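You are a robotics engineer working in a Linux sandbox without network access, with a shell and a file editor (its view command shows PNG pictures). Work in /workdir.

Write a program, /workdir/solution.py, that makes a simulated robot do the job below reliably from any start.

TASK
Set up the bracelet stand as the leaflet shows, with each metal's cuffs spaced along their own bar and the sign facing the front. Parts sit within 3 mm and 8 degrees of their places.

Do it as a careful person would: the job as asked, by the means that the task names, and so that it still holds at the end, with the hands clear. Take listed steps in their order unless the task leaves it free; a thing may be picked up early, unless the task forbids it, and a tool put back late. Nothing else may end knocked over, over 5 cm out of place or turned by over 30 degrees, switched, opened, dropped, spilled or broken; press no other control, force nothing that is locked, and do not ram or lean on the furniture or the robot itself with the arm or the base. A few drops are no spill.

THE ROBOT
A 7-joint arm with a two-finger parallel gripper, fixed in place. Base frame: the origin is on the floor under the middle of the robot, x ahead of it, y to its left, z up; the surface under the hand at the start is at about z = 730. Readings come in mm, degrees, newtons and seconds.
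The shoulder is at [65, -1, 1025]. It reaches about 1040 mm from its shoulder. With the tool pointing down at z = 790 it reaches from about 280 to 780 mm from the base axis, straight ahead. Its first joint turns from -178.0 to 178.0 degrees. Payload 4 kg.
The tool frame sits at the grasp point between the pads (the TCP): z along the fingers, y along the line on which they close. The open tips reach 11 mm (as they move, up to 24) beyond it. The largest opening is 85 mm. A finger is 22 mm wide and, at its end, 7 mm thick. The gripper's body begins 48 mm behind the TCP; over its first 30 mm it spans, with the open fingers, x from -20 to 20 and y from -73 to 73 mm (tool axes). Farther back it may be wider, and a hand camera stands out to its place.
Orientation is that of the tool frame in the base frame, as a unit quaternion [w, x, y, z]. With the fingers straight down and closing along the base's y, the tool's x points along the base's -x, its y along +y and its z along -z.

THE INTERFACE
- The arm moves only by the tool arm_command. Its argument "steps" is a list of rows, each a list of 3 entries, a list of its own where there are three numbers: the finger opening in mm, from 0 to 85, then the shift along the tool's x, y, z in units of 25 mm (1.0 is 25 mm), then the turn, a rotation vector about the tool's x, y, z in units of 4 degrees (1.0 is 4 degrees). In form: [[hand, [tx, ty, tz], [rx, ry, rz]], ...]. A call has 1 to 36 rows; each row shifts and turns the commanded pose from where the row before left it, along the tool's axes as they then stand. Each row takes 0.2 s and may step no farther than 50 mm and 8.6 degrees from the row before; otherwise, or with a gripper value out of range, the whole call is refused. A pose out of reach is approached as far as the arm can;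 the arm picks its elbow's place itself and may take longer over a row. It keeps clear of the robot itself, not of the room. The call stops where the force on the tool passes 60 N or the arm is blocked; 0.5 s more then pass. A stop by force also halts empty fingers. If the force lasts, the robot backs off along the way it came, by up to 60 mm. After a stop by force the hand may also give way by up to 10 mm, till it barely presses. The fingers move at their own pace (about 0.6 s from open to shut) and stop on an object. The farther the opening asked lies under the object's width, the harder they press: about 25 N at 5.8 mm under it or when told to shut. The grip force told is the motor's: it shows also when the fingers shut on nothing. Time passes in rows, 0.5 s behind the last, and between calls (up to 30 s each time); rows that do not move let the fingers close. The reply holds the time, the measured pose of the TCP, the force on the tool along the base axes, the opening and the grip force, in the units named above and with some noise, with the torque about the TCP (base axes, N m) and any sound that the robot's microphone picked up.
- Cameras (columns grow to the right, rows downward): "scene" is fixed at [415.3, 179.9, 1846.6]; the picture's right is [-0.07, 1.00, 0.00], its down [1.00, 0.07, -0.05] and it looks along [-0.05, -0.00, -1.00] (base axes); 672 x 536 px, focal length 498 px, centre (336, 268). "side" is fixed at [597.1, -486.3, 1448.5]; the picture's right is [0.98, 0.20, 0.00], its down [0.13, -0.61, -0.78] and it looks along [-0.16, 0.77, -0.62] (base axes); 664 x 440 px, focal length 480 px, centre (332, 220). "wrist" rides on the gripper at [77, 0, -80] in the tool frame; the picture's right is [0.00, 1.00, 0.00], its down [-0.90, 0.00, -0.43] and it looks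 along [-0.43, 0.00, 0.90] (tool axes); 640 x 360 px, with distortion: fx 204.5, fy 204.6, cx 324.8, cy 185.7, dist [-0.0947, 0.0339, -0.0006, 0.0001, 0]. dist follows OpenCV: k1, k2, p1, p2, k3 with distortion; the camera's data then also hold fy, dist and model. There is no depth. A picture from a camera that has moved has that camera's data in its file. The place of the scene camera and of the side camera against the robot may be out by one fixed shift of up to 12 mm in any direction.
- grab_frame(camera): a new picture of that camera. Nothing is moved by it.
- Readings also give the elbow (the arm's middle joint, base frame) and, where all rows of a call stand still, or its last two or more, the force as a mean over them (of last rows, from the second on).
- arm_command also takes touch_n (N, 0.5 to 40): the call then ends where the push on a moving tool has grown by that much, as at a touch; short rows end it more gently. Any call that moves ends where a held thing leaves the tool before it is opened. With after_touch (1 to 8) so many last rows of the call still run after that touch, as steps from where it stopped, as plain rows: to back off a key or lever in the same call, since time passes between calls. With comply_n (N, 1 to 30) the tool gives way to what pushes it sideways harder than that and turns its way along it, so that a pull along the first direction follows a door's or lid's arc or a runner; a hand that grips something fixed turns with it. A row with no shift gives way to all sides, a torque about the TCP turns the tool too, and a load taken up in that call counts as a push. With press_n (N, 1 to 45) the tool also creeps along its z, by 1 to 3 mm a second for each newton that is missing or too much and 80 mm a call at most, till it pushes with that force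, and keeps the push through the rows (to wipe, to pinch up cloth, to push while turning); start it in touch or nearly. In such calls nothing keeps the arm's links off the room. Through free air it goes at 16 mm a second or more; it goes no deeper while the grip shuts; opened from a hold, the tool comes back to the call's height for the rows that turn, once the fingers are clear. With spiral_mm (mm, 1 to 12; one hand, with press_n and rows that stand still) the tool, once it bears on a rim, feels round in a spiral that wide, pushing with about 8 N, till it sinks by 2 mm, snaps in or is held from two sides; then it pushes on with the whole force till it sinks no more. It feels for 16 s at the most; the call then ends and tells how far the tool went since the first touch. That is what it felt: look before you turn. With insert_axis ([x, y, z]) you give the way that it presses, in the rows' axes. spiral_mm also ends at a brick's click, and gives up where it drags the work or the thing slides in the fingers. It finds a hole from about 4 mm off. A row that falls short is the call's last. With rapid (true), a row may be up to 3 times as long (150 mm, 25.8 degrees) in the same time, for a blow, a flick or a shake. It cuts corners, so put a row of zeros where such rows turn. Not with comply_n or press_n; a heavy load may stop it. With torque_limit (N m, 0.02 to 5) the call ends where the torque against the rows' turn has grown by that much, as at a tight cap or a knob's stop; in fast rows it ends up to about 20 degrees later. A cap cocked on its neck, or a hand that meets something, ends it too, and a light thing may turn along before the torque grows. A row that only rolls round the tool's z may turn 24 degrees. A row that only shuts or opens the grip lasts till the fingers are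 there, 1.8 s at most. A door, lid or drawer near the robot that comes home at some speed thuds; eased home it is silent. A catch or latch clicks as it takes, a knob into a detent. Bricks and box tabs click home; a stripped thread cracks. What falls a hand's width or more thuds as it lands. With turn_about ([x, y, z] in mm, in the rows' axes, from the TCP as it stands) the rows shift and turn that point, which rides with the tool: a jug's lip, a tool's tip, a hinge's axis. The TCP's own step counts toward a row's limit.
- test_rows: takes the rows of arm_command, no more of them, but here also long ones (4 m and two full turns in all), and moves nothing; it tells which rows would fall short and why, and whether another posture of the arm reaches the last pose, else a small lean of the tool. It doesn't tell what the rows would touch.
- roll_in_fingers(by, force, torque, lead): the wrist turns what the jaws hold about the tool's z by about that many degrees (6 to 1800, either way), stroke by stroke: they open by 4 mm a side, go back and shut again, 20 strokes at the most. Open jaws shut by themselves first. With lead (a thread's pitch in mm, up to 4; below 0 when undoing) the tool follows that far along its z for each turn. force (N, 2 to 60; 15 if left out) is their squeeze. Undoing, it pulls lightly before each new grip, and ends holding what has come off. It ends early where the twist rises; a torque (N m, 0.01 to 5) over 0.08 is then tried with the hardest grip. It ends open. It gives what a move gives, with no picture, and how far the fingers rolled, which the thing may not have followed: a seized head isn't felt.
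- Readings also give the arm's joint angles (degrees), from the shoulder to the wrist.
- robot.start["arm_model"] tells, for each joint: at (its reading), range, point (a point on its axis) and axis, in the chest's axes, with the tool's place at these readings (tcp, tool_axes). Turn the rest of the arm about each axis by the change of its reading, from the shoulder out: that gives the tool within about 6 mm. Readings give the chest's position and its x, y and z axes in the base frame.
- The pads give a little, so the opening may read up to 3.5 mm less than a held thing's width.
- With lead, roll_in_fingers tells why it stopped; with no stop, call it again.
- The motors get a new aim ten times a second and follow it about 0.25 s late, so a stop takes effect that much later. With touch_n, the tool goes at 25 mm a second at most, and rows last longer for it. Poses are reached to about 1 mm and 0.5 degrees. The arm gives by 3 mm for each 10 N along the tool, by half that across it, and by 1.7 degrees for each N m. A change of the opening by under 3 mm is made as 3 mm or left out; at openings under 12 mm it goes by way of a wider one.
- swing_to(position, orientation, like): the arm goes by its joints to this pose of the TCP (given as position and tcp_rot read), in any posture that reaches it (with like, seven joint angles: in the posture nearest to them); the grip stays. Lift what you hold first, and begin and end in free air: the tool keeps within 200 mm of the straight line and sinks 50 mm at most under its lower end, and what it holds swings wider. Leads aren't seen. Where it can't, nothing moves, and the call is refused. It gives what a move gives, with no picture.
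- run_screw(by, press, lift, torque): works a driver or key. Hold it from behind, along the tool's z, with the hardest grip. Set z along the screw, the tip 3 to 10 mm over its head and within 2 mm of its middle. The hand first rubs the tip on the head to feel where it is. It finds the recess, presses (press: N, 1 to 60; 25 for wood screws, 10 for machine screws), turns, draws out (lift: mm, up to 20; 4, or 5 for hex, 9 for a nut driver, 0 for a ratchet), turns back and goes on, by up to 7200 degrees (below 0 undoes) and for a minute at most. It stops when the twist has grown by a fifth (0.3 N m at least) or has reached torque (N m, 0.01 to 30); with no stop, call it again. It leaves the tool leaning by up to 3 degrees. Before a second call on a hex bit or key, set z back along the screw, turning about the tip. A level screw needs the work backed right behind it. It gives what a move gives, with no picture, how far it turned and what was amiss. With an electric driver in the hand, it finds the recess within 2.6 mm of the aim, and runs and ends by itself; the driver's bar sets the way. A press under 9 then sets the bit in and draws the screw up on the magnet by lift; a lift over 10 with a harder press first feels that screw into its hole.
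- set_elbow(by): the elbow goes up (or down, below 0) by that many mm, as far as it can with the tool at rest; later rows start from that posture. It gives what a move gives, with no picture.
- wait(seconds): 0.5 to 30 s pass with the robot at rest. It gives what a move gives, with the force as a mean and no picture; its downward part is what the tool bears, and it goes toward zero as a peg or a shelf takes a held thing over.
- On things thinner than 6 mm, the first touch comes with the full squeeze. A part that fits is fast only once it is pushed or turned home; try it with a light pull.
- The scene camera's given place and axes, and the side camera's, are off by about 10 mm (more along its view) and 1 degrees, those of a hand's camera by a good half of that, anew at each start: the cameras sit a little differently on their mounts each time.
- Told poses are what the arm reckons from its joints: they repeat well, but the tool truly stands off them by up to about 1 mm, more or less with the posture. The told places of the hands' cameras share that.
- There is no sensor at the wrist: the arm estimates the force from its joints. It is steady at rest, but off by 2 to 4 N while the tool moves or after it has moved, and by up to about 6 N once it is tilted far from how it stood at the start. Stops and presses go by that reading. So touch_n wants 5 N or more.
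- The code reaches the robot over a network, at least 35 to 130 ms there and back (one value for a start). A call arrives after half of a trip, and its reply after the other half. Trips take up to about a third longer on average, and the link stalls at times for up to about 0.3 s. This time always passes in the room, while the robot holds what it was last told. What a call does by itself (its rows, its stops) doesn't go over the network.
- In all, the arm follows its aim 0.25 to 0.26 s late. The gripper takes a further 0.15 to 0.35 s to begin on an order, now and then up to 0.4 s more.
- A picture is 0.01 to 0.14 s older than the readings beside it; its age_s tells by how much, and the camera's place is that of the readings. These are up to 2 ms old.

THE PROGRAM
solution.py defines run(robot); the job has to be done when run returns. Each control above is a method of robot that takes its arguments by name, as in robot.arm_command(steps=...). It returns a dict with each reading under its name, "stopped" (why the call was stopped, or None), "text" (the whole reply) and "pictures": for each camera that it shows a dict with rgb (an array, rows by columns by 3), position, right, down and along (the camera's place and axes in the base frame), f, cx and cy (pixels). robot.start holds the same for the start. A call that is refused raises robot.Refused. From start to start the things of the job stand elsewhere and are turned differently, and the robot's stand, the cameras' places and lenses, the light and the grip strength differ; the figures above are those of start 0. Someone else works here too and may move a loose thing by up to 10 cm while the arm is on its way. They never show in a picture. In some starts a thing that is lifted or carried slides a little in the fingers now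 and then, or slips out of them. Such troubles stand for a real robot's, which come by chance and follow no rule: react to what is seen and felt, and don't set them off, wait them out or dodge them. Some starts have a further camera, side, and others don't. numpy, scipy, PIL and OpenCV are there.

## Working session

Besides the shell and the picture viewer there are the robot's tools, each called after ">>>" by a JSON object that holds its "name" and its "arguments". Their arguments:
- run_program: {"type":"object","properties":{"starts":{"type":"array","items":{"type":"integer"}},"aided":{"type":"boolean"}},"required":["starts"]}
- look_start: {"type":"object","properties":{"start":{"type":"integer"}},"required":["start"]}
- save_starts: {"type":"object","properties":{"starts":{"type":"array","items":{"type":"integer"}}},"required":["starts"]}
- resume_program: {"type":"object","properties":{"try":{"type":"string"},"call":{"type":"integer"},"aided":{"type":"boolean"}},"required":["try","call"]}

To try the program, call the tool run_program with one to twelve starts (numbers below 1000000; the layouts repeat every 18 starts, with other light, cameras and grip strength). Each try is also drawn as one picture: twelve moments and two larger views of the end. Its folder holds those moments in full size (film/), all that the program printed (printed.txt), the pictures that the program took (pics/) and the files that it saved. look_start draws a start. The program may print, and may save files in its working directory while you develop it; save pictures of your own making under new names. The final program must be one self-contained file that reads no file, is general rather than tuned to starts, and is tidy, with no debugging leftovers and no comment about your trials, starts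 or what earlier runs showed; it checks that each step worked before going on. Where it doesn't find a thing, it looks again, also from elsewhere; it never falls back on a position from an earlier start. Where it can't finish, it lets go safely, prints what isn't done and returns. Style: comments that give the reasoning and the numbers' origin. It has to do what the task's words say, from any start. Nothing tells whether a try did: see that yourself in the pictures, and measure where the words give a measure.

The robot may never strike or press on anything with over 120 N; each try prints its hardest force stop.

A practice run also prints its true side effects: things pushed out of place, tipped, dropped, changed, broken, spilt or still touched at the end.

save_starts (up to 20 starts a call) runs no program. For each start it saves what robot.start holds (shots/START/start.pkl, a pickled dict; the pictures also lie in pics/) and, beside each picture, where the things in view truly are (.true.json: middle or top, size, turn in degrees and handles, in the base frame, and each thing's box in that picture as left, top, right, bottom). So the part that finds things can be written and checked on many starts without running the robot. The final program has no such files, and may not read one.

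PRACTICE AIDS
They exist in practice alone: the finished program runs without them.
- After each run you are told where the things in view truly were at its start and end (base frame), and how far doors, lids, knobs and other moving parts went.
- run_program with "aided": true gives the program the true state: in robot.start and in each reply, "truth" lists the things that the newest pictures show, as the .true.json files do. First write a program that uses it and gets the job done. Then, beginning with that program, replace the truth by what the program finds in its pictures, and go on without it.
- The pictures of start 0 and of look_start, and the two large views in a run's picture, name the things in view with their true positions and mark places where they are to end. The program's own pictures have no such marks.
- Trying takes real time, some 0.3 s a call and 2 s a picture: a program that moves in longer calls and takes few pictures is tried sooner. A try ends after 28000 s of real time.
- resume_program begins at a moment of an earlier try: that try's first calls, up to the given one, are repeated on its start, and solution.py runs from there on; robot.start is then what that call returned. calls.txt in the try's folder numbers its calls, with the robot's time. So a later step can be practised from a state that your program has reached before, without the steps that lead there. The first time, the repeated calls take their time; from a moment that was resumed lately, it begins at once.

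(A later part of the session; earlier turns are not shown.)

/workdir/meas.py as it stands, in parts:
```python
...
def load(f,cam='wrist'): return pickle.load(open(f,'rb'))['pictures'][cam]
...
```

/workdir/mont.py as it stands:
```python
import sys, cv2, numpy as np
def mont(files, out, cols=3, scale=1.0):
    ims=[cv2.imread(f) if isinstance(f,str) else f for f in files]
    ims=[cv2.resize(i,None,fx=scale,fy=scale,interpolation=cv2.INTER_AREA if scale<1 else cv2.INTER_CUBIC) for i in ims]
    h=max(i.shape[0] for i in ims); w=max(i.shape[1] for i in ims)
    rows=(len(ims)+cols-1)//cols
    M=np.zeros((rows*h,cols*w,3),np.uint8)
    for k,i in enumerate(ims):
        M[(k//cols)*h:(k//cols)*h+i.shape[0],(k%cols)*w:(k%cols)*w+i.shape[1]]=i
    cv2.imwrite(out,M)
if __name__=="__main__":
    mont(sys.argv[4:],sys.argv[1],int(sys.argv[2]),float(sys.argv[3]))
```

View /workdir/v_a.png

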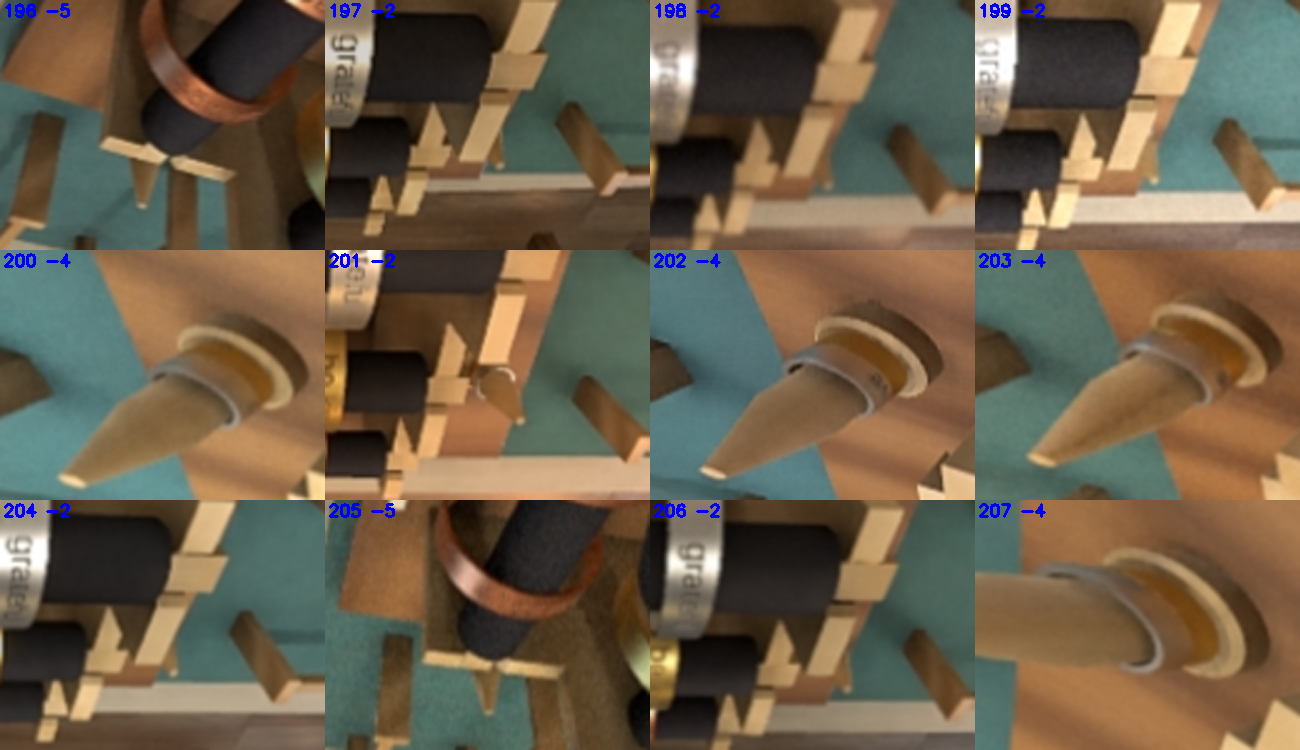

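```bash
cd /workdir && cat > t112.py <<'E'
"""oblique crops round the post in the last pictures"""
import sys,glob,json,re,cv2,numpy as np
from mont import mont
ends={196:(381,-253,-90),197:(366,-246,-92),198:(484,126,-45),199:(554,126,-45),200:(483,126,-45),201:(555,196,-45),202:(483,196,-45),203:(381,-353,-90),204:(331,-253,-90),205:(381,-203,-90),206:(555,55,-45),207:(519,161,-45)}
ims=[]
for d in sorted(glob.glob('runs/062*')):
    n=int(d[-3:]); P=np.array([*ends[n][:2],775.]); a=np.radians(ends[n][2]); U=np.array([np.cos(a),np.sin(a),0])
    fs=sorted(glob.glob(d+'/pics/*wrist.png'),key=lambda f:int(f.split('/')[-1].split('_')[0]))
    best=None
    for k,f in enumerate(fs[::-1][:14]):
        c=json.load(open(f[:-3]+'json')); q=P-np.array(c['position'])
        x,y,z=q@c['right'],q@c['down'],q@c['along']
        if z<20 or -q@U<-30: continue
        r2=(x*x+y*y)/z/z; s=1+c['dist'][0]*r2+c['dist'][1]*r2*r2
        u,v=c['cx']+c['f']*x/z*s,c['cy']+c['f']*y/z*s
        el=np.degrees(np.arcsin(-q[2]/np.linalg.norm(q)))
        if 15<u<625 and 15<v<345 and el<68 and best is None: best=(el,k,f,u,v)
    if best is None: print(n,'none'); continue
    r,k,f,u,v=best; print(n,k,round(r))
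    im=cv2.getRectSubPix(cv2.imread(f),(130,100),(u,v)); im=cv2.resize(im,None,fx=2.5,fy=2.5,interpolation=cv2.INTER_CUBIC)
    cv2.putText(im,f'{n} -{k+1}',(3,16),0,0.55,(255,0,0),2); ims.append(im)
mont(ims,'v_a.png',4,1.0)
E
python3 t112.py; sed -n 2380,2510p solution.py
```

```text
196 13 65
197 none
198 13 65
199 none
200 none
201 none
202 13 64
203 13 65
204 13 64
205 13 64
206 none
207 none


# ---------------------------------------------------------------- the job

# One step of the leaflet: parts that are all alike, and their places on the board in the order of filling.
Step = collections.namedtuple("Step", "parts places")


def note_metal(bench, part, views):
    part.metal = tint(bench, part, part.T, views) if part.colour is None else part.colour
    if part.metal is None:
        part.metal = tint(bench, part, part.T, low_look(bench, part, part.T[:3, 3], []))
    if part.metal is None:
        raise Stuck(f"the metal of a {part.name} is not to be made out")


def survey(bench):
    """Finds the kit, and returns the leaflet's steps."""
    sides = [Side("side", shift(*place, MAT_Z + TAB_DEPTH)) for place in SIDE_HOLDERS]
    bars = [Bar("bar", shift(u, v, MAT_Z + BAR_RADIUS) @ turn(Z, 90)) for u, v in BAR_PLACES]
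    cuffs = [Cuff("cuff", T) for T in Cuff.racks]
    sign, post, rings = Sign("sign", Sign.racks[0]), Post("post"), [Ring("ring"), Ring("ring")]
    leaflet = Thing("leaflet", LEAFLET, shift(50, 230, TABLE_Z))
    bench.things = [*sides, *bars, *cuffs, sign, leaflet, post, *rings]
    pictures = [find_stand(bench)] + tour(bench)
    share = bench.calibrate(pictures, bench.ground, mount_too=True)
    if share < 0.7:                                  # over 0.9 is usual
        pictures += tour(bench, 40)
        if bench.calibrate(pictures, bench.ground, mount_too=True) < 0.7:
            raise Stuck("the kit does not look as it should")
    views = [bench.view(picture) for picture in pictures]
    find_leaflet(bench, leaflet, views)
    for part in (*sides, *bars, *cuffs, sign):
        part.T, share, _ = refit(bench, part, nearest(views, part.T[:3, 3], 4), part.T, part.play)
        part.lost = share < part.good_fit
    for part in bench.things:
        if part.T is None:                           # post and rings may stand anywhere
            search(bench, part, views, WORK_AREA, 42 if part is post else 12)
        elif part.lost:
            find(bench, part)
    find_all(bench)
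    for part in (*cuffs, *rings):
        note_metal(bench, part, views)
    # Copper is the reddest of the metals and aluminium the least; brass is yellower than silver.
    cuffs.sort(key=lambda cuff: -cuff.metal[0])
    rings.sort(key=lambda ring: -ring.metal[1])
    steps = [Step(sides, [shift(u, 0, 0) for u in (SLOT_U, -SLOT_U)]),
             Step(bars, [shift(0, v, floor + BAR_END / 2) for v, floor in NOTCHES])]
    for k in (2, 1, 0):
        (v, floor), row = NOTCHES[k], sorted(cuffs[3 * k:3 * k + 3], key=lambda cuff: cuff.T[1, 3])
        steps.append(Step(row, [shift(u, v, floor + BAR_END / 2 - CUFF_DROP) for u in CUFF_PLACES]))
        for cuff in row:
            cuff.name = CUFF_METALS[k] + " cuff"
    steps.append(Step([post], [shift(*HOLE, 0)]))
    for k, (ring, metal) in enumerate(zip(rings, ("brass", "silver"))):
        ring.name = metal + " ring"
        steps.append(Step([ring], [shift(*HOLE, FLANGE_TOP + (k + 0.5) * RING_HEIGHT)]))
    return steps + [Step([sign], [shift(0, SIGN_V, -SIGN_DEPTH)])]


def places_of(bench, step):
    return [bench.ground.board @ place for place in step.places]


def empty_places(bench, step):
    return [place for place in places_of(bench, step) if not any(part.is_at(place) for part in step.parts)]


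def advance(bench, step):
    """Brings one of the step's parts nearer to the first of its empty places."""
    place = empty_places(bench, step)[0]
    spare = [part for part in step.parts if not any(part.is_at(other) for other in places_of(bench, step))]
    spare.sort(key=lambda part: not part.aims)
    # A part that room has been made for is taken out before that room is filled again.
    spare = [part for part in bench.parts() if part.hemmed] or spare
    means = ((carry, place) if spare[0] in step.parts else (set_aside,),
             (make_room, 6), (shove,), (make_room, 40, 120))
    if not any(act(bench, part, *details) for act, *details in means for part in spare):
        part = spare[0]                              # it may have been seen amiss, so it is sought anew
        part.lost, part.failed, part.impasses = True, [], part.impasses + 1
        raise (Trouble if part.impasses < 3 else Stuck)(f"there is no room to grip the {part.name}")


def work(bench, steps):
    """Works on the first step that is not done, or no longer, till there is none. After any trouble
    it frees the hand, looks again and goes on."""
    tries = collections.Counter()
    for _ in range(150):
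        try:
            if bench.held:
                put_back(bench)
            find_all(bench)
            for cuff in bench.parts(Cuff):
                if cuff.is_on_bar(bench.ground) and cuff.gauged is not cuff.T:
                    gauge(bench, cuff)
            undone = [k for k, step in enumerate(steps) if empty_places(bench, step)]
            if not undone:
                return
            tries[undone[0]] += 1
            if tries[undone[0]] > 10 + 5 * len(steps[undone[0]].places):
                break
            advance(bench, steps[undone[0]])
        except Trouble as trouble:
            print(f"Trouble: {trouble}.")
    raise Stuck("the troubles do not end")


def leave(bench):
    """Sets down what the hand still holds, and takes the hand up and clear."""
    for _ in range(2):
        try:
            if bench.held:
                put_back(bench)
        except Trouble:
            bench.way_out = [bench.tool, pose((*bench.tool[:2, 3], TABLE_Z + 25), bench.tool[:3, :3])][::-1]
    if bench.frame is not None and not bench.held:
        bench.visit(near_views(bench, BOARD[0], 430, 90))


def run(robot):
    bench, steps = Bench(robot), []
    try:
        steps = survey(bench)
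        work(bench, steps)
        review(bench)
        work(bench, steps)
    except Exception as reason:                      # whatever stops the job, the hand must be freed
        print(f"Stopped: {reason}.")
    leave(bench)
    missing = ", ".join(step.parts[0].name for step in steps for _ in empty_places(bench, step))
    print("The stand is set up." if steps and not missing else f"Not in place: {missing or 'all parts'}.")
```

View /workdir/v_a.png

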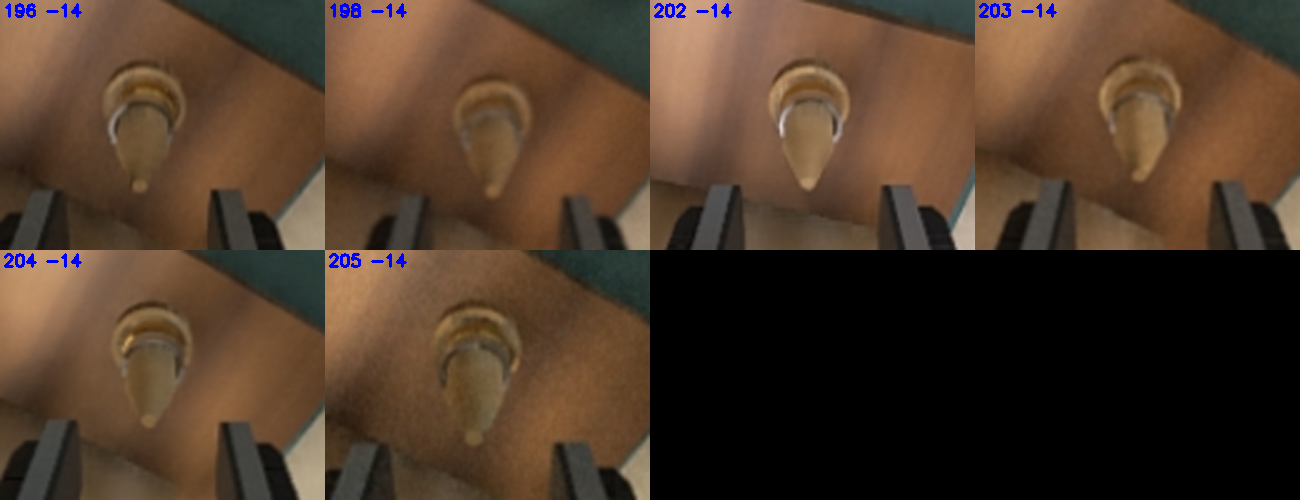

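```bash
cd /workdir && cat > t113.py <<'E'
import sys,glob,cv2
from mont import mont
ims=[]
for n in sys.argv[2:]:
    d=glob.glob(f'runs/{sys.argv[1]}_start{n}')[0]
    fs=sorted(glob.glob(d+'/pics/*wrist.png'),key=lambda f:int(f.split('/')[-1].split('_')[0]))
    for k in (-4,-3):
        im=cv2.imread(fs[k]); cv2.putText(im,f'{n} {k}',(3,16),0,0.55,(255,0,0),2); ims.append(im)
mont(ims,'v_a.png',2,1.0)
E
python3 t113.py 062 199 201 206; grep -n "class Cuff" -A95 solution.py
```

```text
1285:class Cuff(Part):
1286-    shape, twins, snug, overlook, sticks = CUFF, HALF_TURN, 2, 62, False
1287-    leeway = (2.3, 4.8)                              # unguided: the task's limits, less a fit's error
1288-    gauged = None                                    # its pose when its roll on the bar was last measured
1289-    good_fit, unmistaken = 0.5, 0.8                  # its edges fade where it mirrors the ground
1290-    play, seated_play = (3, 0.3, 0.3, 0.5, 2, 4), (2, 2, 0.5, 0.01, 2, 3)
1291-    axis, fine_spins, lies = X, range(0, 360, 20), [np.eye(4)] + lying(X)
1292-    leans = ((0, 90, 76), (15, 30, 45, 60))
1293-    racks = [shift(u, v, RAIL_TOP + CUFF_WALL - CUFF_RADIUS) for v in RACK_V for u in RACK_PLACES]
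1294-    wall = CUFF_RADIUS * np.array([heading(90, angle) for angle in range(-30, 211, 6)])
1295-
1296-    def is_on_bar(self, ground):
1297-        u, v, z = apply(inverse(ground.board), self.T[:3, 3]) + (CUFF_DROP - BAR_END / 2) * Z
1298-        return abs(u) < SLOT_U and np.linalg.norm(np.subtract(NOTCHES, (v, z)), axis=1).min() < 9
1299-
1300-    def grips(self, T):
1301-        # Edge to edge on the front of the arc: over the top the fingers would meet the bar.
1302-        grips = [pinch(turn(Z, yaw), (-26 + 0.45 * min(tilt, 0), 0, -8 - 0.25 * abs(tilt)), tilt, CUFF_WIDTH)
1303-                 for yaw in (90, -90) for tilt in (0, 5, -5, 10, -10, 15, 20, 25, 30)]
1304-        # Rolled, it is taken edge to edge wherever the hand gets at its wall.
1305-        for tilt, at, yaw in itertools.product((0, 20, -20, 40, -40, 60, -60, 80, -80),
1306-                                               (0, 25, -25, 50, -50, 75, -75, 100, -100), (90, -90)):
1307-            grips.append(pinch(turn(X, at) @ up(CUFF_RADIUS - 1) @ turn(X, tilt) @ turn(Z, yaw),
1308-                               (0, 0, -7), 0, CUFF_WIDTH))
1309-        # Flat or on its back, it is taken across a diameter that keeps clear of its gap.
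1310-        spins = [turn(X, angle) for angle in (0, 20, -20, 40, -40)]
1311-        spins += [spin for spin in levelled(T, X) if spin[1, 1] > 0.7]
1312-        for spin in spins:
1313-            grips += flat_pinches([spin @ face @ half for face in lying(X) for half in HALF_TURN],
1314-                                  2 * CUFF_RADIUS, CUFF_WIDTH)
1315-        # Hemmed in, by its wall, which bends by 2.3 mm over the width of a pad.
1316-        frames = [turn(X, at) @ shift(0, CUFF_RADIUS - 2, 0) @ face @ half
1317-                  for at in range(-30, 211, 20) for face in lying(X) for half in HALF_TURN]
1318-        return grips + flat_pinches(frames, CUFF_WALL + 2.3, CUFF_WIDTH)
1319-
1320-    def ways_out(self, T):
1321-        # Rolled on a rail or bar, it is first lifted till that is at its centre, then drawn off.
1322-        return super().ways_out(T) + [[up(lift) @ T, up(lift) @ T @ up(38), up(self.overlook) @ T @ up(38)]
1323-                                      for lift in (23, 15)]
1324-
1325-    def way_in(self, place, attempt):
1326-        # The gap passes the bar with 3 mm to spare on either side. It is set down, as a fall would roll it.
1327-        aside = shift(0, 2.5 * ASIDE[attempt], 0)
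1328-        return straight_down(aside @ place, (74, 57, 22)) + straight_down(place, (12, -0.7))
1329-
1330-
1331-class Post(Part):
1332-    shape, twins, play, overlook, push = POST, POST.twins, (1, 1, 0.5, 0.5, 0.5, 0.01), 66, 22
1333-    axis, fine_spins, lies, good_fit, unmistaken = Z, range(0, 90, 15), (np.eye(4),), 0.5, 0.8
1334-    leans, has_tenon = ((0,), (68, 80, 92, 104), (14, 28, 42, 56, 116, 130)), True
1335-
1336-    def grips(self, T):
1337-        # By its shaft, just over the flange.
1338-        level = levelled(T, Z)
1339-        spins = level + [turn(Z, yaw) for yaw in range(0, 360, 15) if lean_of(T[:3, 2]) < 15]
1340-        grips = [pinch(spin, (0, 0, 14 + 0.2 * abs(tilt)), tilt, 16.6, 20)
1341-                 for tilt in TILTS for spin in spins]
1342-        # Lying, also across its shaft or flange, and from aside: both are round.
1343-        sites = ((24, 16.6), (5, 29.2))              # height and diameter
1344-        for aside, (z, width), tilt in itertools.product((0, 12, -12, 24, -24), sites, TILTS[::2]):
1345-            grips += [pinch(spin @ turn(Z, aside), (3 * s, 0, z), s * (90 + way * tilt), width, 9)
1346-                      for spin in level for s in (1, -1) for way in (1, -1)]
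1347-        return grips
1348-
1349-    def way_in(self, place, attempt):
1350-        # The peg may be turned by 4 degrees at most; later attempts try to either side.
1351-        sx, sy = CORNERS[attempt % 4]
1352-        turned = place @ turn(Z, 4 * ASIDE[attempt])
1353-        return corner_first(turned, (6.9 * sx, 6.9 * sy, -PEG_DEPTH), (6, 6)) + [turned]
1354-
1355-
1356-class Ring(Part):
1357-    shape, play, seated_play = RING, (0.8, 0.8, 0.3, 0.3, 0.3, 0.01), (0.3, 0.3, 1, 1, 1, 0.01)
1358-    twins = [turn(Z, angle) @ flip for angle in range(0, 360, 15) for flip in RING.twins]
1359-    axis, leans, lies, caught, sticks = Z, ((0,), (35, 60, 90)), (np.eye(4),), 30, False
1360-    good_fit, unmistaken = 0.38, 0.8                 # its edges lie too close together to be told apart
1361-    wall = 11 * np.array([heading(angle) for angle in range(0, 360, 10)])
1362-
1363-    def off(self, place):
1364-        return apart(self.T, place)[0], 90 - abs(90 - lean_of(self.T[:3, 2]))
1365-
1366-    def grips(self, T):
1367-        # A leaning ring is taken across its level diameter.
1368-        frames = self.twins if abs(T[2, 2]) > 0.97 else [
1369-            spin @ flip for spin in levelled(T, Z) for flip in RING.twins]
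1370-        return flat_pinches(frames, 22, RING_HEIGHT, (0, -5, 5))
1371-
1372-    def way_in(self, place, attempt):
1373-        return straight_down(place, (85 - place[2, 3], 68 - place[2, 3], 0.5))
1374-
1375-
1376-class Sign(Part):
1377-    shape, twins, play, push, caught = SIGN, (np.eye(4),), (1.5, 1, 1, 1.5, 0.5, 1), 22, 2.5
1378-    axis, spins, lies, has_tenon = Y, range(0, 180, 8), [np.eye(4)] + lying(Y), True
1379-    leans, stances = ((0, 90, 80, 10), (19, 30, 40, 50, 60, 70)), (0, 90)
1380-    least_slide = 8                                  # the camera has the held sign edge-on
```

View /workdir/v_a.png

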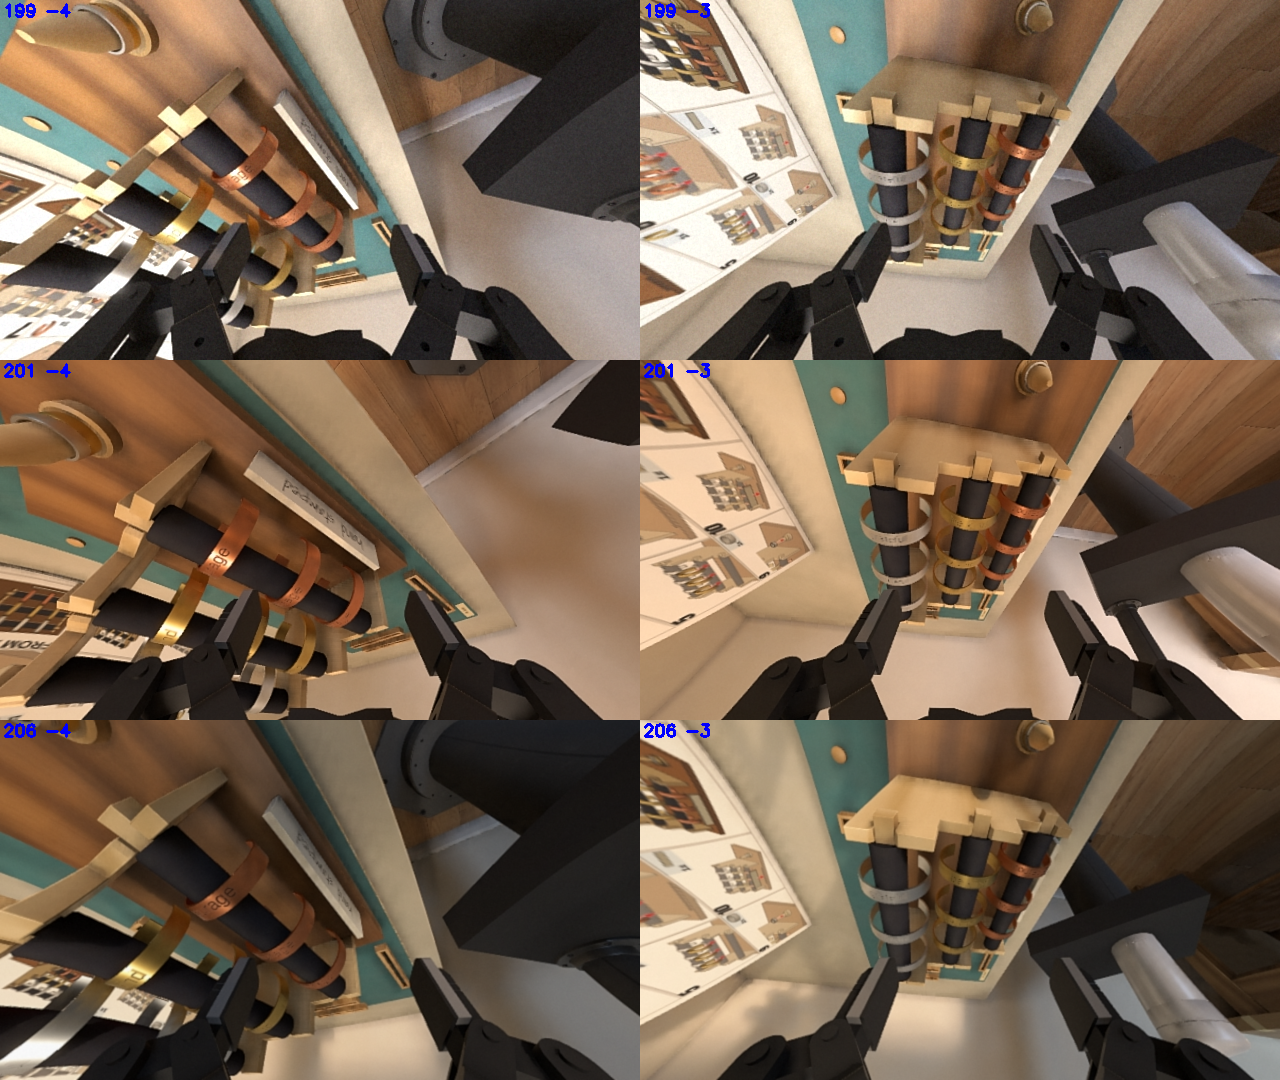

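```bash
cd /workdir && ls runs | head -8; for d in runs/00[1-3]*; do echo $d; ls $d/pics | grep png | tr '\n' ' ' | cut -c1-600; echo; done; ls start0 start0/pics
```

```text
002_start7
003_start7
004_start7
005_start7
006_start0
007_start7
008_start2
008_start6
runs/002_start7
000_side.png 

runs/003_start7

start0:
pics

start0/pics:
000_scene.json
000_scene.png
000_side.json
000_side.png
000_wrist.json
000_wrist.pngls: cannot access 'runs/003_start7/pics': No such file or directory
```

```bash
cd /workdir && ls runs/002_start7 runs/003_start7 runs/004_start7| head -70; find . -iname "*leaf*" | head; ls *.md *.txt 2>/dev/null; ls x_*.py; cat x_run.py | head -40
```

```text
runs/002_start7:
pics

runs/003_start7:
calls.txt
film.png
l0.pkl
l0.png
l1.pkl
l1.png
l2.pkl
l2.png
l3.pkl
l3.png
l4.pkl
l4.png
l5.pkl
l5.png
l6.pkl
l6.png
l7.pkl
l7.png
l8.pkl
l8.png
l9.pkl
l9.png
o0.pkl
o0.png
o1.pkl
o1.png
o2.pkl
o2.png
o3.pkl
o3.png
o4.pkl
o4.png
printed.txt
solution.py

runs/004_start7:
c00.pkl
c00.png
c01.pkl
c01.png
c02.pkl
c02.png
c03.pkl
c03.png
c04.pkl
c04.png
c05.pkl
c05.png
c06.pkl
c06.png
c07.pkl
c07.png
c08.pkl
c08.png
c09.pkl
c09.png
c10.pkl
c10.png
c11.pkl
c11.png
c12.pkl
c12.png
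c13.pkl
c13.png
c14.pkl
c14.png
o1.txt
o2.txt
o3.txt
o4.txt
rows.txt
x_cuff.py
x_cut.py
x_drop.py
x_fine.py
x_high.py
x_mess.py
x_post.py
x_push.py
x_rail.py
x_run.py
x_sign.py
x_state.py
x_state116.py
x_survey.py
x_truth2.py
x_truth_only.py
x_under.py
x_views.py
LOG=[]; SNAPS={}
def log(*a):
    LOG.append(f'[{len(REC.log)-1}] '+' '.join(str(x) for x in a))
    open('log.txt','w').write('\n'.join(LOG)+'\n')
    b=BENCH[0]
    SNAPS.setdefault(len(REC.log)-1,dict(frame=b.frame,surveyed=b.surveyed_frame,mount=b.mount_error,things=[(type(t).__name__,t.name,t.T,t.lost) for t in b.things]))
    pickle.dump(SNAPS,open('snaps.pkl','wb'))
BENCH=[]; _init=Bench.__init__
def _i(s,r): _init(s,r); BENCH[:]=[s]
Bench.__init__=_i
_run=run
def run(robot):
    global REC
    REC=Recorder(robot)
    try: _run(REC)
    except Exception: traceback.print_exc(file=__import__('sys').stdout)
    REC.save()
```

```bash
cd /workdir && python3 -c "
import cv2
from mont import mont
mont([cv2.imread(f'runs/003_start7/l{k}.png') for k in range(1,10)],'v_a.png',3,0.95)"
```

```text
(no output)
```

View /workdir/v_a.png

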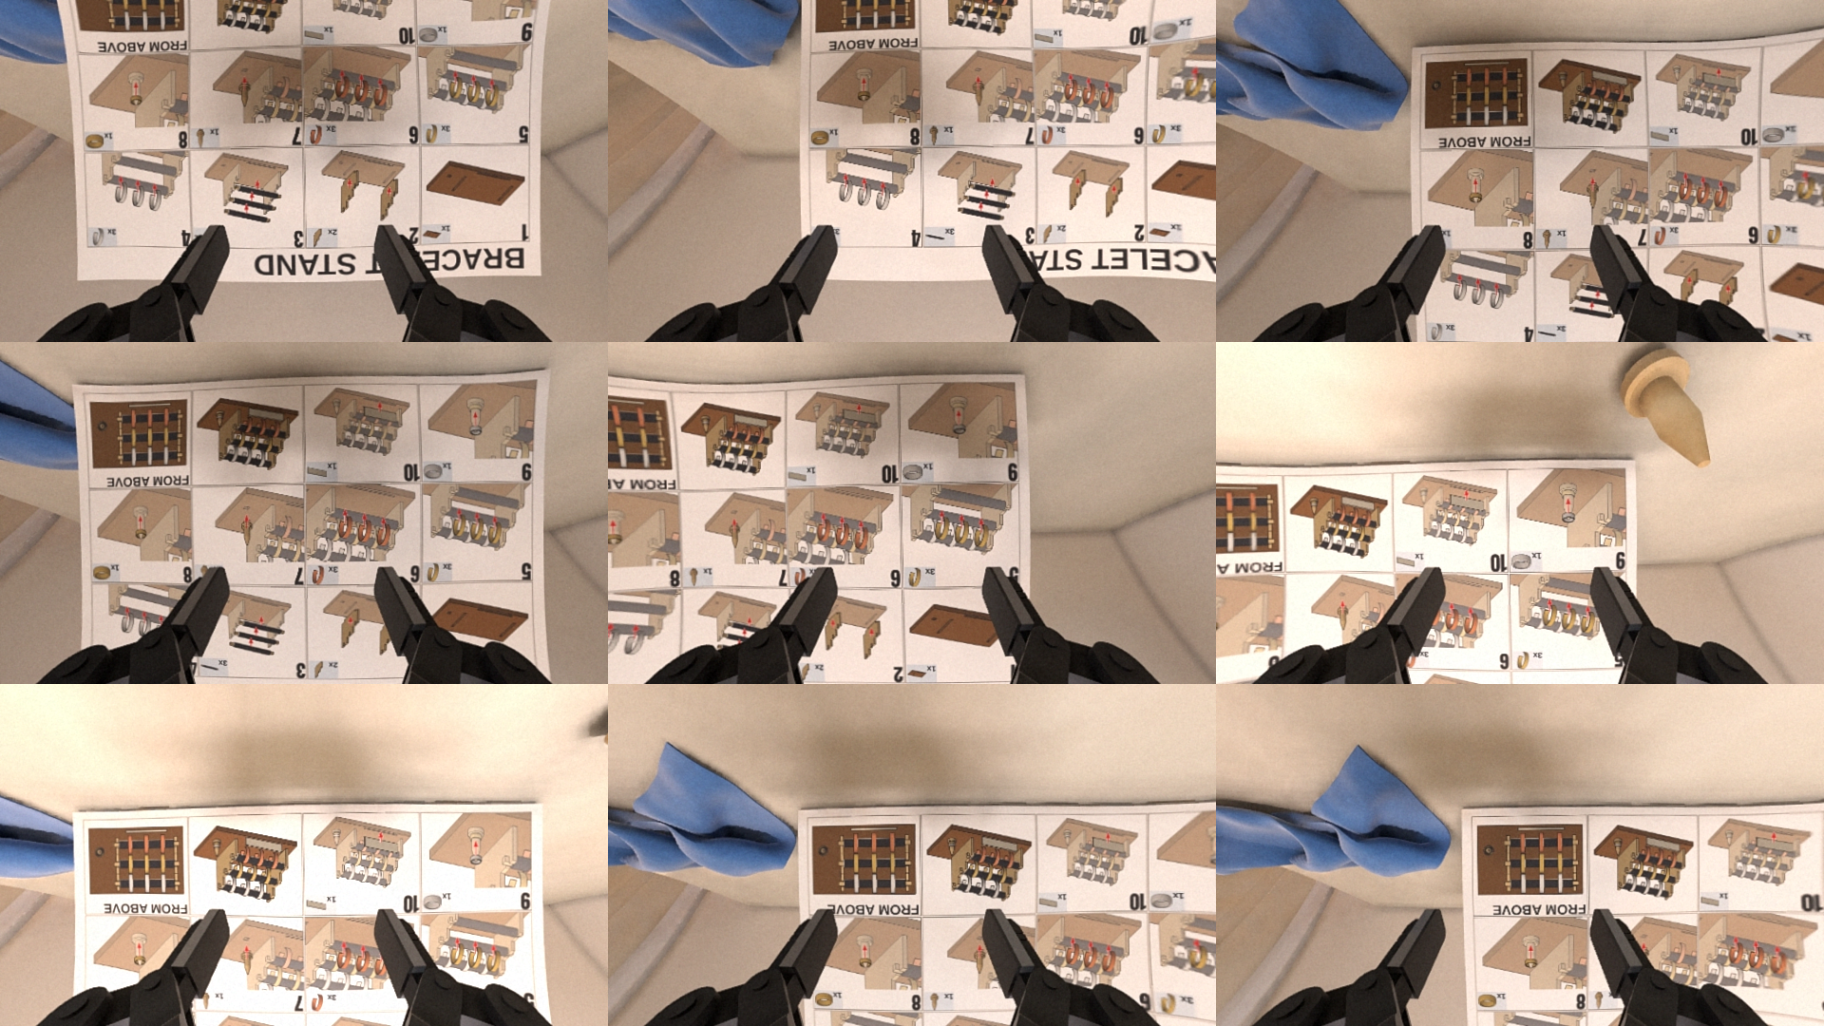

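```bash
cd /workdir && grep -n "do not hold" -B42 -A14 solution.py | cut -c1-125; cat t97.py; grep -c . runs/062_start205/calls.txt; sed -n '700,706p' runs/062_start205/calls.txt | cut -c1-200
```

```text
2167-        if bench.move(path, 12, touch=7):            # more would lift the mat's end
2168-            raise Trouble(f"the {bench.held.name} catches on something")
2169-        follow_slide(bench)
2170-        sunk = clear - apply(bench.tool, bench.load)[:, 2].min()
2171-        if sunk < 3:
2172-            break
2173-        path = [up(sunk) @ bench.tool]
2174-        bench.way_out += path
2175-
2176-
2177-def fetch(bench, part, move):
2178-    """Takes the part and lifts it clear."""
2179-    arm, grip = bench.arm, move.grip
2180-    part.stood_at = part.T
2181-    try:
2182-        bench.travel(backed(part.T @ grip.T, part.overlook), grip.opening)
2183-    except Trouble:
2184-        part.failed.append(part.T @ grip.T)
2185-        raise
2186-    T, share, _ = refit(bench, part, [bench.look()], part.T, part.slack())
2187-    if share < part.good_fit:
2188-        part.lost = True
2189-        raise Trouble(f"the {part.name} is not where it was")
2190-    way_out = [on @ inverse(part.T) @ T @ grip.T for on in [part.T] + move.way_out]
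2191-    part.T, part.aims, at = T, part.aims + [move.place], way_out[0]
2192-    above = backed(at, part.overlook)
2193-    touched = bench.move([above, backed(at, 8)], 12, touch=8) or bench.move([at], 5, touch=8)
2194-    if touched and bench.tool[2, 3] > at[2, 3] + 2.5:
2195-        bench.move([above], 12)
2196-        part.lost, part.failed = True, part.failed + [at]
2197-        raise Trouble(f"the fingers met something at the {part.name}")
2198-    arm.set_fingers(0)
2199-    # The pads centre the part between them; otherwise it stays where it was.
2200-    beside = to_twist(inverse(bench.tool) @ at)
2201-    bench.held, bench.grip, bench.way_out = part, grip, way_out
2202-    bench.in_hand = shift(beside[0], 0, beside[2]) @ inverse(grip.T)
2203-    bench.load = apply(bench.in_hand, part.shape.skin)
2204-    bench.as_seen = fit_in_hand(bench, bench.view(bench.picture()), bench.in_hand)
2205-    if not bench.fingers_hold(grip) or bench.as_seen[1] < 0.6 * part.good_fit:
2206-        width = arm.width
2207-        let_go(bench)
2208-        part.lost = True
2209:        raise Trouble(f"the fingers, at {width:.0f} mm, do not hold the {part.name} as they should")
2210-    lift_clear(bench)
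2211-    part.hemmed = False
2212-
2213-
2214-def hang_true(bench, end):
2215-    """Lifts the held cuff off its bar and sets it down anew while the arm has left it beside its
2216-    aim: from beside the bar's crest, a cuff rolls by 5 degrees for each mm."""
2217-    for _ in range(5):
2218-        miss = (apply(bench.tool @ bench.in_hand, CUFF_DROP * Z) - apply(end, CUFF_DROP * Z))[:2]
2219-        if np.all(np.abs(miss) < (0.9, 0.4)):
2220-            break
2221-        aim = shift(*-miss / 2, 0) @ bench.tool      # the other half is chance, anew in each move
2222-        bench.move([up(3) @ aim, aim], 1.5, touch=8)
2223-
import sys,glob,re
from mont import mont
run,a,z=sys.argv[1],int(sys.argv[2]),int(sys.argv[3])
fs=sorted(glob.glob(f'runs/{run}/pics/*_wrist.png'),key=lambda f:int(re.findall(r'(\d+)_wrist',f)[0]))[1:]
g=[l.split() for l in open(f'runs/{run}/calls.txt') if 'grab_frame' in l]
sel=[(f,l) for f,l in zip(fs,g) if a<=int(l[0])<=z]
print([(l[0],l[1]) for f,l in sel])
import subprocess
subprocess.run(['python3','mont.py','v_a.png',sys.argv[4] if len(sys.argv)>4 else '3',sys.argv[5] if len(sys.argv)>5 else '0.8']+[f for f,l in sel])
858
700 1371.4 s arm_command
701 1372.4 s arm_command
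702 1373.6 s arm_command
703 1373.7 s grab_frame
704 1374.9 s arm_command
705 1376.7 s arm_command
706 1377.5 s arm_command
```

```bash
cd /workdir && python3 t97.py 062_start205 735 815 6 0.48
```

```text
[('738', '1443.6'), ('743', '1449.3'), ('745', '1453.1'), ('748', '1457.9'), ('751', '1467.4'), ('753', '1473.8'), ('756', '1483.3'), ('760', '1490.9'), ('765', '1502.0'), ('767', '1507.2'), ('771', '1511.9'), ('776', '1517.6'), ('778', '1521.5'), ('780', '1525.3'), ('784', '1535.7'), ('786', '1542.0'), ('789', '1550.1'), ('793', '1557.7'), ('799', '1570.6'), ('801', '1576.4'), ('805', '1581.1'), ('807', '1584.0'), ('809', '1586.4'), ('814', '1594.4')]
```

View /workdir/v_a.png

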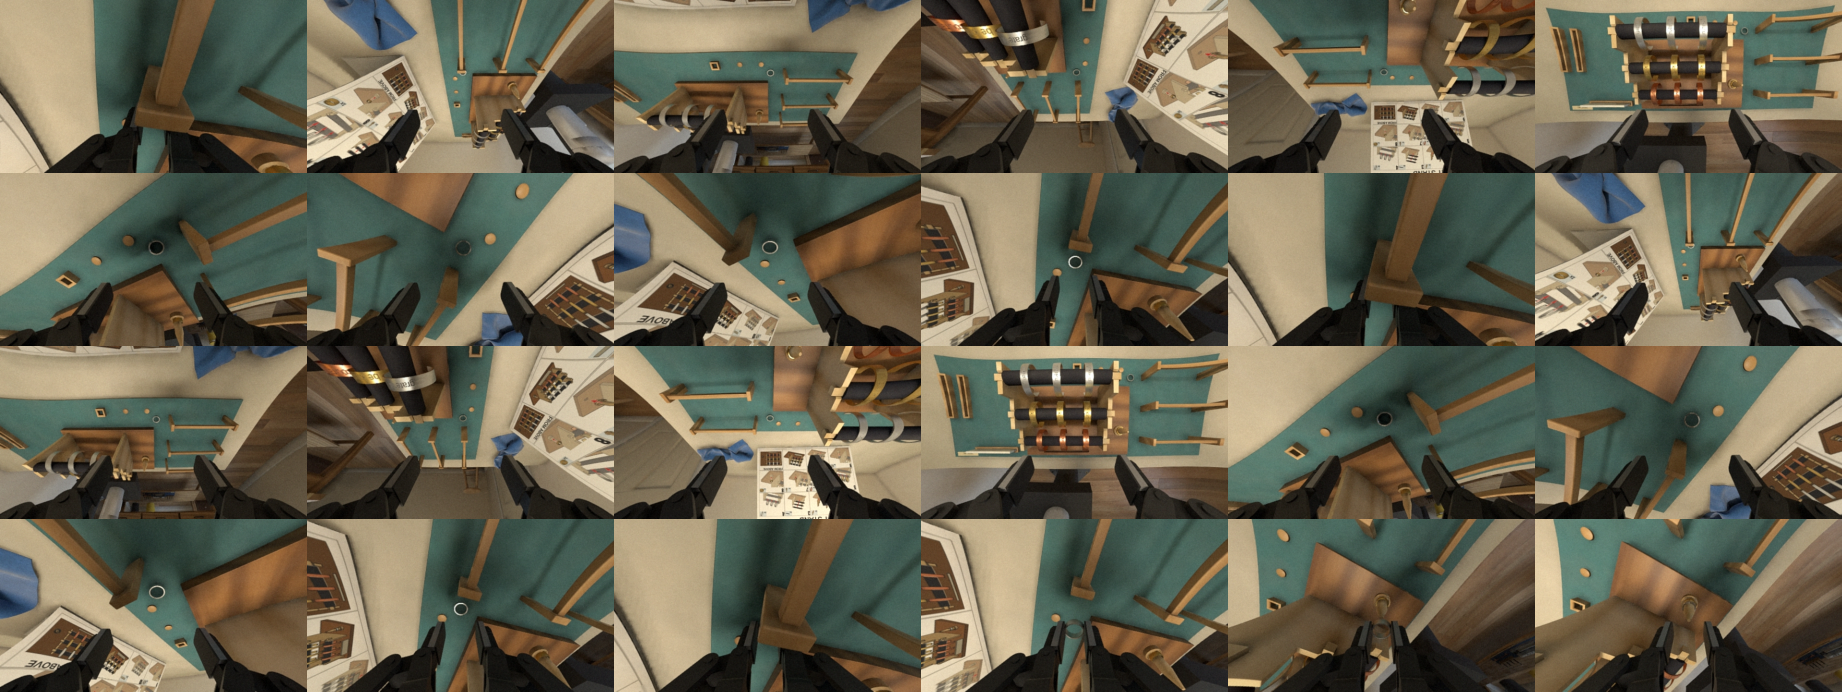

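```bash
cd /workdir && grep -n "failed\|as_seen" solution.py | cut -c1-150; grep -n "^def fit_in_hand" -A75 solution.py; grep -n "^def lift_clear" -A16 solution.py; grep -n "^def let_go" -A22 solution.py
```

```text
899:        self.in_hand = self.as_seen = None           # its pose in the tool, and as the camera has it
1213:        self.failed = []                             # poses of the tool that did not get hold of it
1915:        """The part's grips at T from above, but for those that have failed there."""
1921:                and not any(max(apart(T @ grip.T, other)) < 9 for other in self.part.failed)]
2128:    view, (then, share_then), skin = bench.look(), bench.as_seen, bench.held.shape.skin
2139:        bench.in_hand, bench.as_seen = slide @ bench.in_hand, (slide @ then, share_then)
2159:    part.lost, part.failed = True, part.failed + [way[-1]]
2184:        part.failed.append(part.T @ grip.T)
2196:        part.lost, part.failed = True, part.failed + [at]
2204:    bench.as_seen = fit_in_hand(bench, bench.view(bench.picture()), bench.in_hand)
2205:    if not bench.fingers_hold(grip) or bench.as_seen[1] < 0.6 * part.good_fit:
2459:        part.lost, part.failed, part.impasses = True, [], part.impasses + 1
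2110:def fit_in_hand(bench, view, start):
2111-    """The held part's pose in the tool as the view shows it, and how well it fits.
2112-
2113-    It can slide down between the pads and, if held beside its middle, swing about where they press on
2114-    it, some 7 mm behind their tips.
2115-    """
2116-    part, tool = bench.held, bench.tool
2117-    plumb = turn(Y, np.degrees(np.arctan2(-tool[2, 0], -tool[2, 2])))                # z points down
2118-    at_pads = up(tip_reach(bench.grip.width) - 7) @ plumb
2119-    lever = apply(inverse(at_pads) @ start, part.shape.middle)[0]
2120-    T, share, seen = refit(bench, part, [view], tool @ start,
2121-                           (0.2, 0.3, 3, 0.3, 3 if abs(lever) > 8 else 0.4, 0.3),
2122-                           axes=inverse(start) @ at_pads)
2123-    return inverse(tool) @ T, share
2124-
2125-
2126-def follow_slide(bench):
2127-    """Compares the held part with how it looked when taken: the errors of the fit cancel in that."""
2128-    view, (then, share_then), skin = bench.look(), bench.as_seen, bench.held.shape.skin
2129-    now, share = fit_in_hand(bench, view, bench.in_hand)
2130-    for drop in (5, 10):
2131-        if share < 0.75 * share_then:
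2132-            lower = pose(-drop * bench.tool[2, :3]) @ bench.in_hand
2133-            now, share = max((now, share), fit_in_hand(bench, view, lower), key=lambda fit: fit[1])
2134-    if share < 0.5 * share_then:
2135-        bench.load = np.vstack([apply(turn(Y, swing), bench.load) for swing in range(-90, 91, 30)])
2136-        raise Trouble(f"the {bench.held.name} has shifted in the fingers")
2137-    slide = from_twist(to_twist(now @ inverse(then)) * (1, 0, 1, 0, 1, 0))           # along the pads
2138-    if np.linalg.norm(apply(slide @ then, skin) - apply(then, skin), axis=1).max() > bench.held.least_slide:
2139-        bench.in_hand, bench.as_seen = slide @ bench.in_hand, (slide @ then, share_then)
2140-        bench.load = apply(bench.in_hand, skin)
2141-
2142-
2143-def let_go(bench):
2144-    """Opens the fingers and draws them off."""
2145-    part, tool = bench.held, bench.tool
2146-    bench.arm.set_fingers(bench.grip.opening)
2147-    part.T, bench.held = tool @ bench.in_hand, None
2148-    part.stood_at = part.T
2149-    bench.move([backed(tool, part.overlook)], 15)
2150-
2151-
2152-def put_back(bench):
2153-    """Frees the hand after a trouble: lowers the part the way it came, as far as it goes."""
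2154-    part, way = bench.held, bench.way_out[::-1]
2155-    if min(apart(bench.tool, T)[0] for T in along_path(way, 3)) > 8:
2156-        bench.travel(way[0])
2157-    bench.move([T for T in way if T[2, 3] < bench.tool[2, 3] + 1] or way[-1:], 10, touch=8)
2158-    let_go(bench)
2159-    part.lost, part.failed = True, part.failed + [way[-1]]
2160-
2161-
2162-def lift_clear(bench):
2163-    """Lifts the held part along its way out, and farther by as much as it slides down in the fingers."""
2164-    path = bench.way_out[1:]
2165-    clear = apply(path[-1], bench.load)[:, 2].min()
2166-    for _ in range(4):
2167-        if bench.move(path, 12, touch=7):            # more would lift the mat's end
2168-            raise Trouble(f"the {bench.held.name} catches on something")
2169-        follow_slide(bench)
2170-        sunk = clear - apply(bench.tool, bench.load)[:, 2].min()
2171-        if sunk < 3:
2172-            break
2173-        path = [up(sunk) @ bench.tool]
2174-        bench.way_out += path
2175-
2176-
2177-def fetch(bench, part, move):
2178-    """Takes the part and lifts it clear."""
2179-    arm, grip = bench.arm, move.grip
2180-    part.stood_at = part.T
2181-    try:
2182-        bench.travel(backed(part.T @ grip.T, part.overlook), grip.opening)
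2183-    except Trouble:
2184-        part.failed.append(part.T @ grip.T)
2185-        raise
2162:def lift_clear(bench):
2163-    """Lifts the held part along its way out, and farther by as much as it slides down in the fingers."""
2164-    path = bench.way_out[1:]
2165-    clear = apply(path[-1], bench.load)[:, 2].min()
2166-    for _ in range(4):
2167-        if bench.move(path, 12, touch=7):            # more would lift the mat's end
2168-            raise Trouble(f"the {bench.held.name} catches on something")
2169-        follow_slide(bench)
2170-        sunk = clear - apply(bench.tool, bench.load)[:, 2].min()
2171-        if sunk < 3:
2172-            break
2173-        path = [up(sunk) @ bench.tool]
2174-        bench.way_out += path
2175-
2176-
2177-def fetch(bench, part, move):
2178-    """Takes the part and lifts it clear."""
2143:def let_go(bench):
2144-    """Opens the fingers and draws them off."""
2145-    part, tool = bench.held, bench.tool
2146-    bench.arm.set_fingers(bench.grip.opening)
2147-    part.T, bench.held = tool @ bench.in_hand, None
2148-    part.stood_at = part.T
2149-    bench.move([backed(tool, part.overlook)], 15)
2150-
2151-
2152-def put_back(bench):
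2153-    """Frees the hand after a trouble: lowers the part the way it came, as far as it goes."""
2154-    part, way = bench.held, bench.way_out[::-1]
2155-    if min(apart(bench.tool, T)[0] for T in along_path(way, 3)) > 8:
2156-        bench.travel(way[0])
2157-    bench.move([T for T in way if T[2, 3] < bench.tool[2, 3] + 1] or way[-1:], 10, touch=8)
2158-    let_go(bench)
2159-    part.lost, part.failed = True, part.failed + [way[-1]]
2160-
2161-
2162-def lift_clear(bench):
2163-    """Lifts the held part along its way out, and farther by as much as it slides down in the fingers."""
2164-    path = bench.way_out[1:]
2165-    clear = apply(path[-1], bench.load)[:, 2].min()
```

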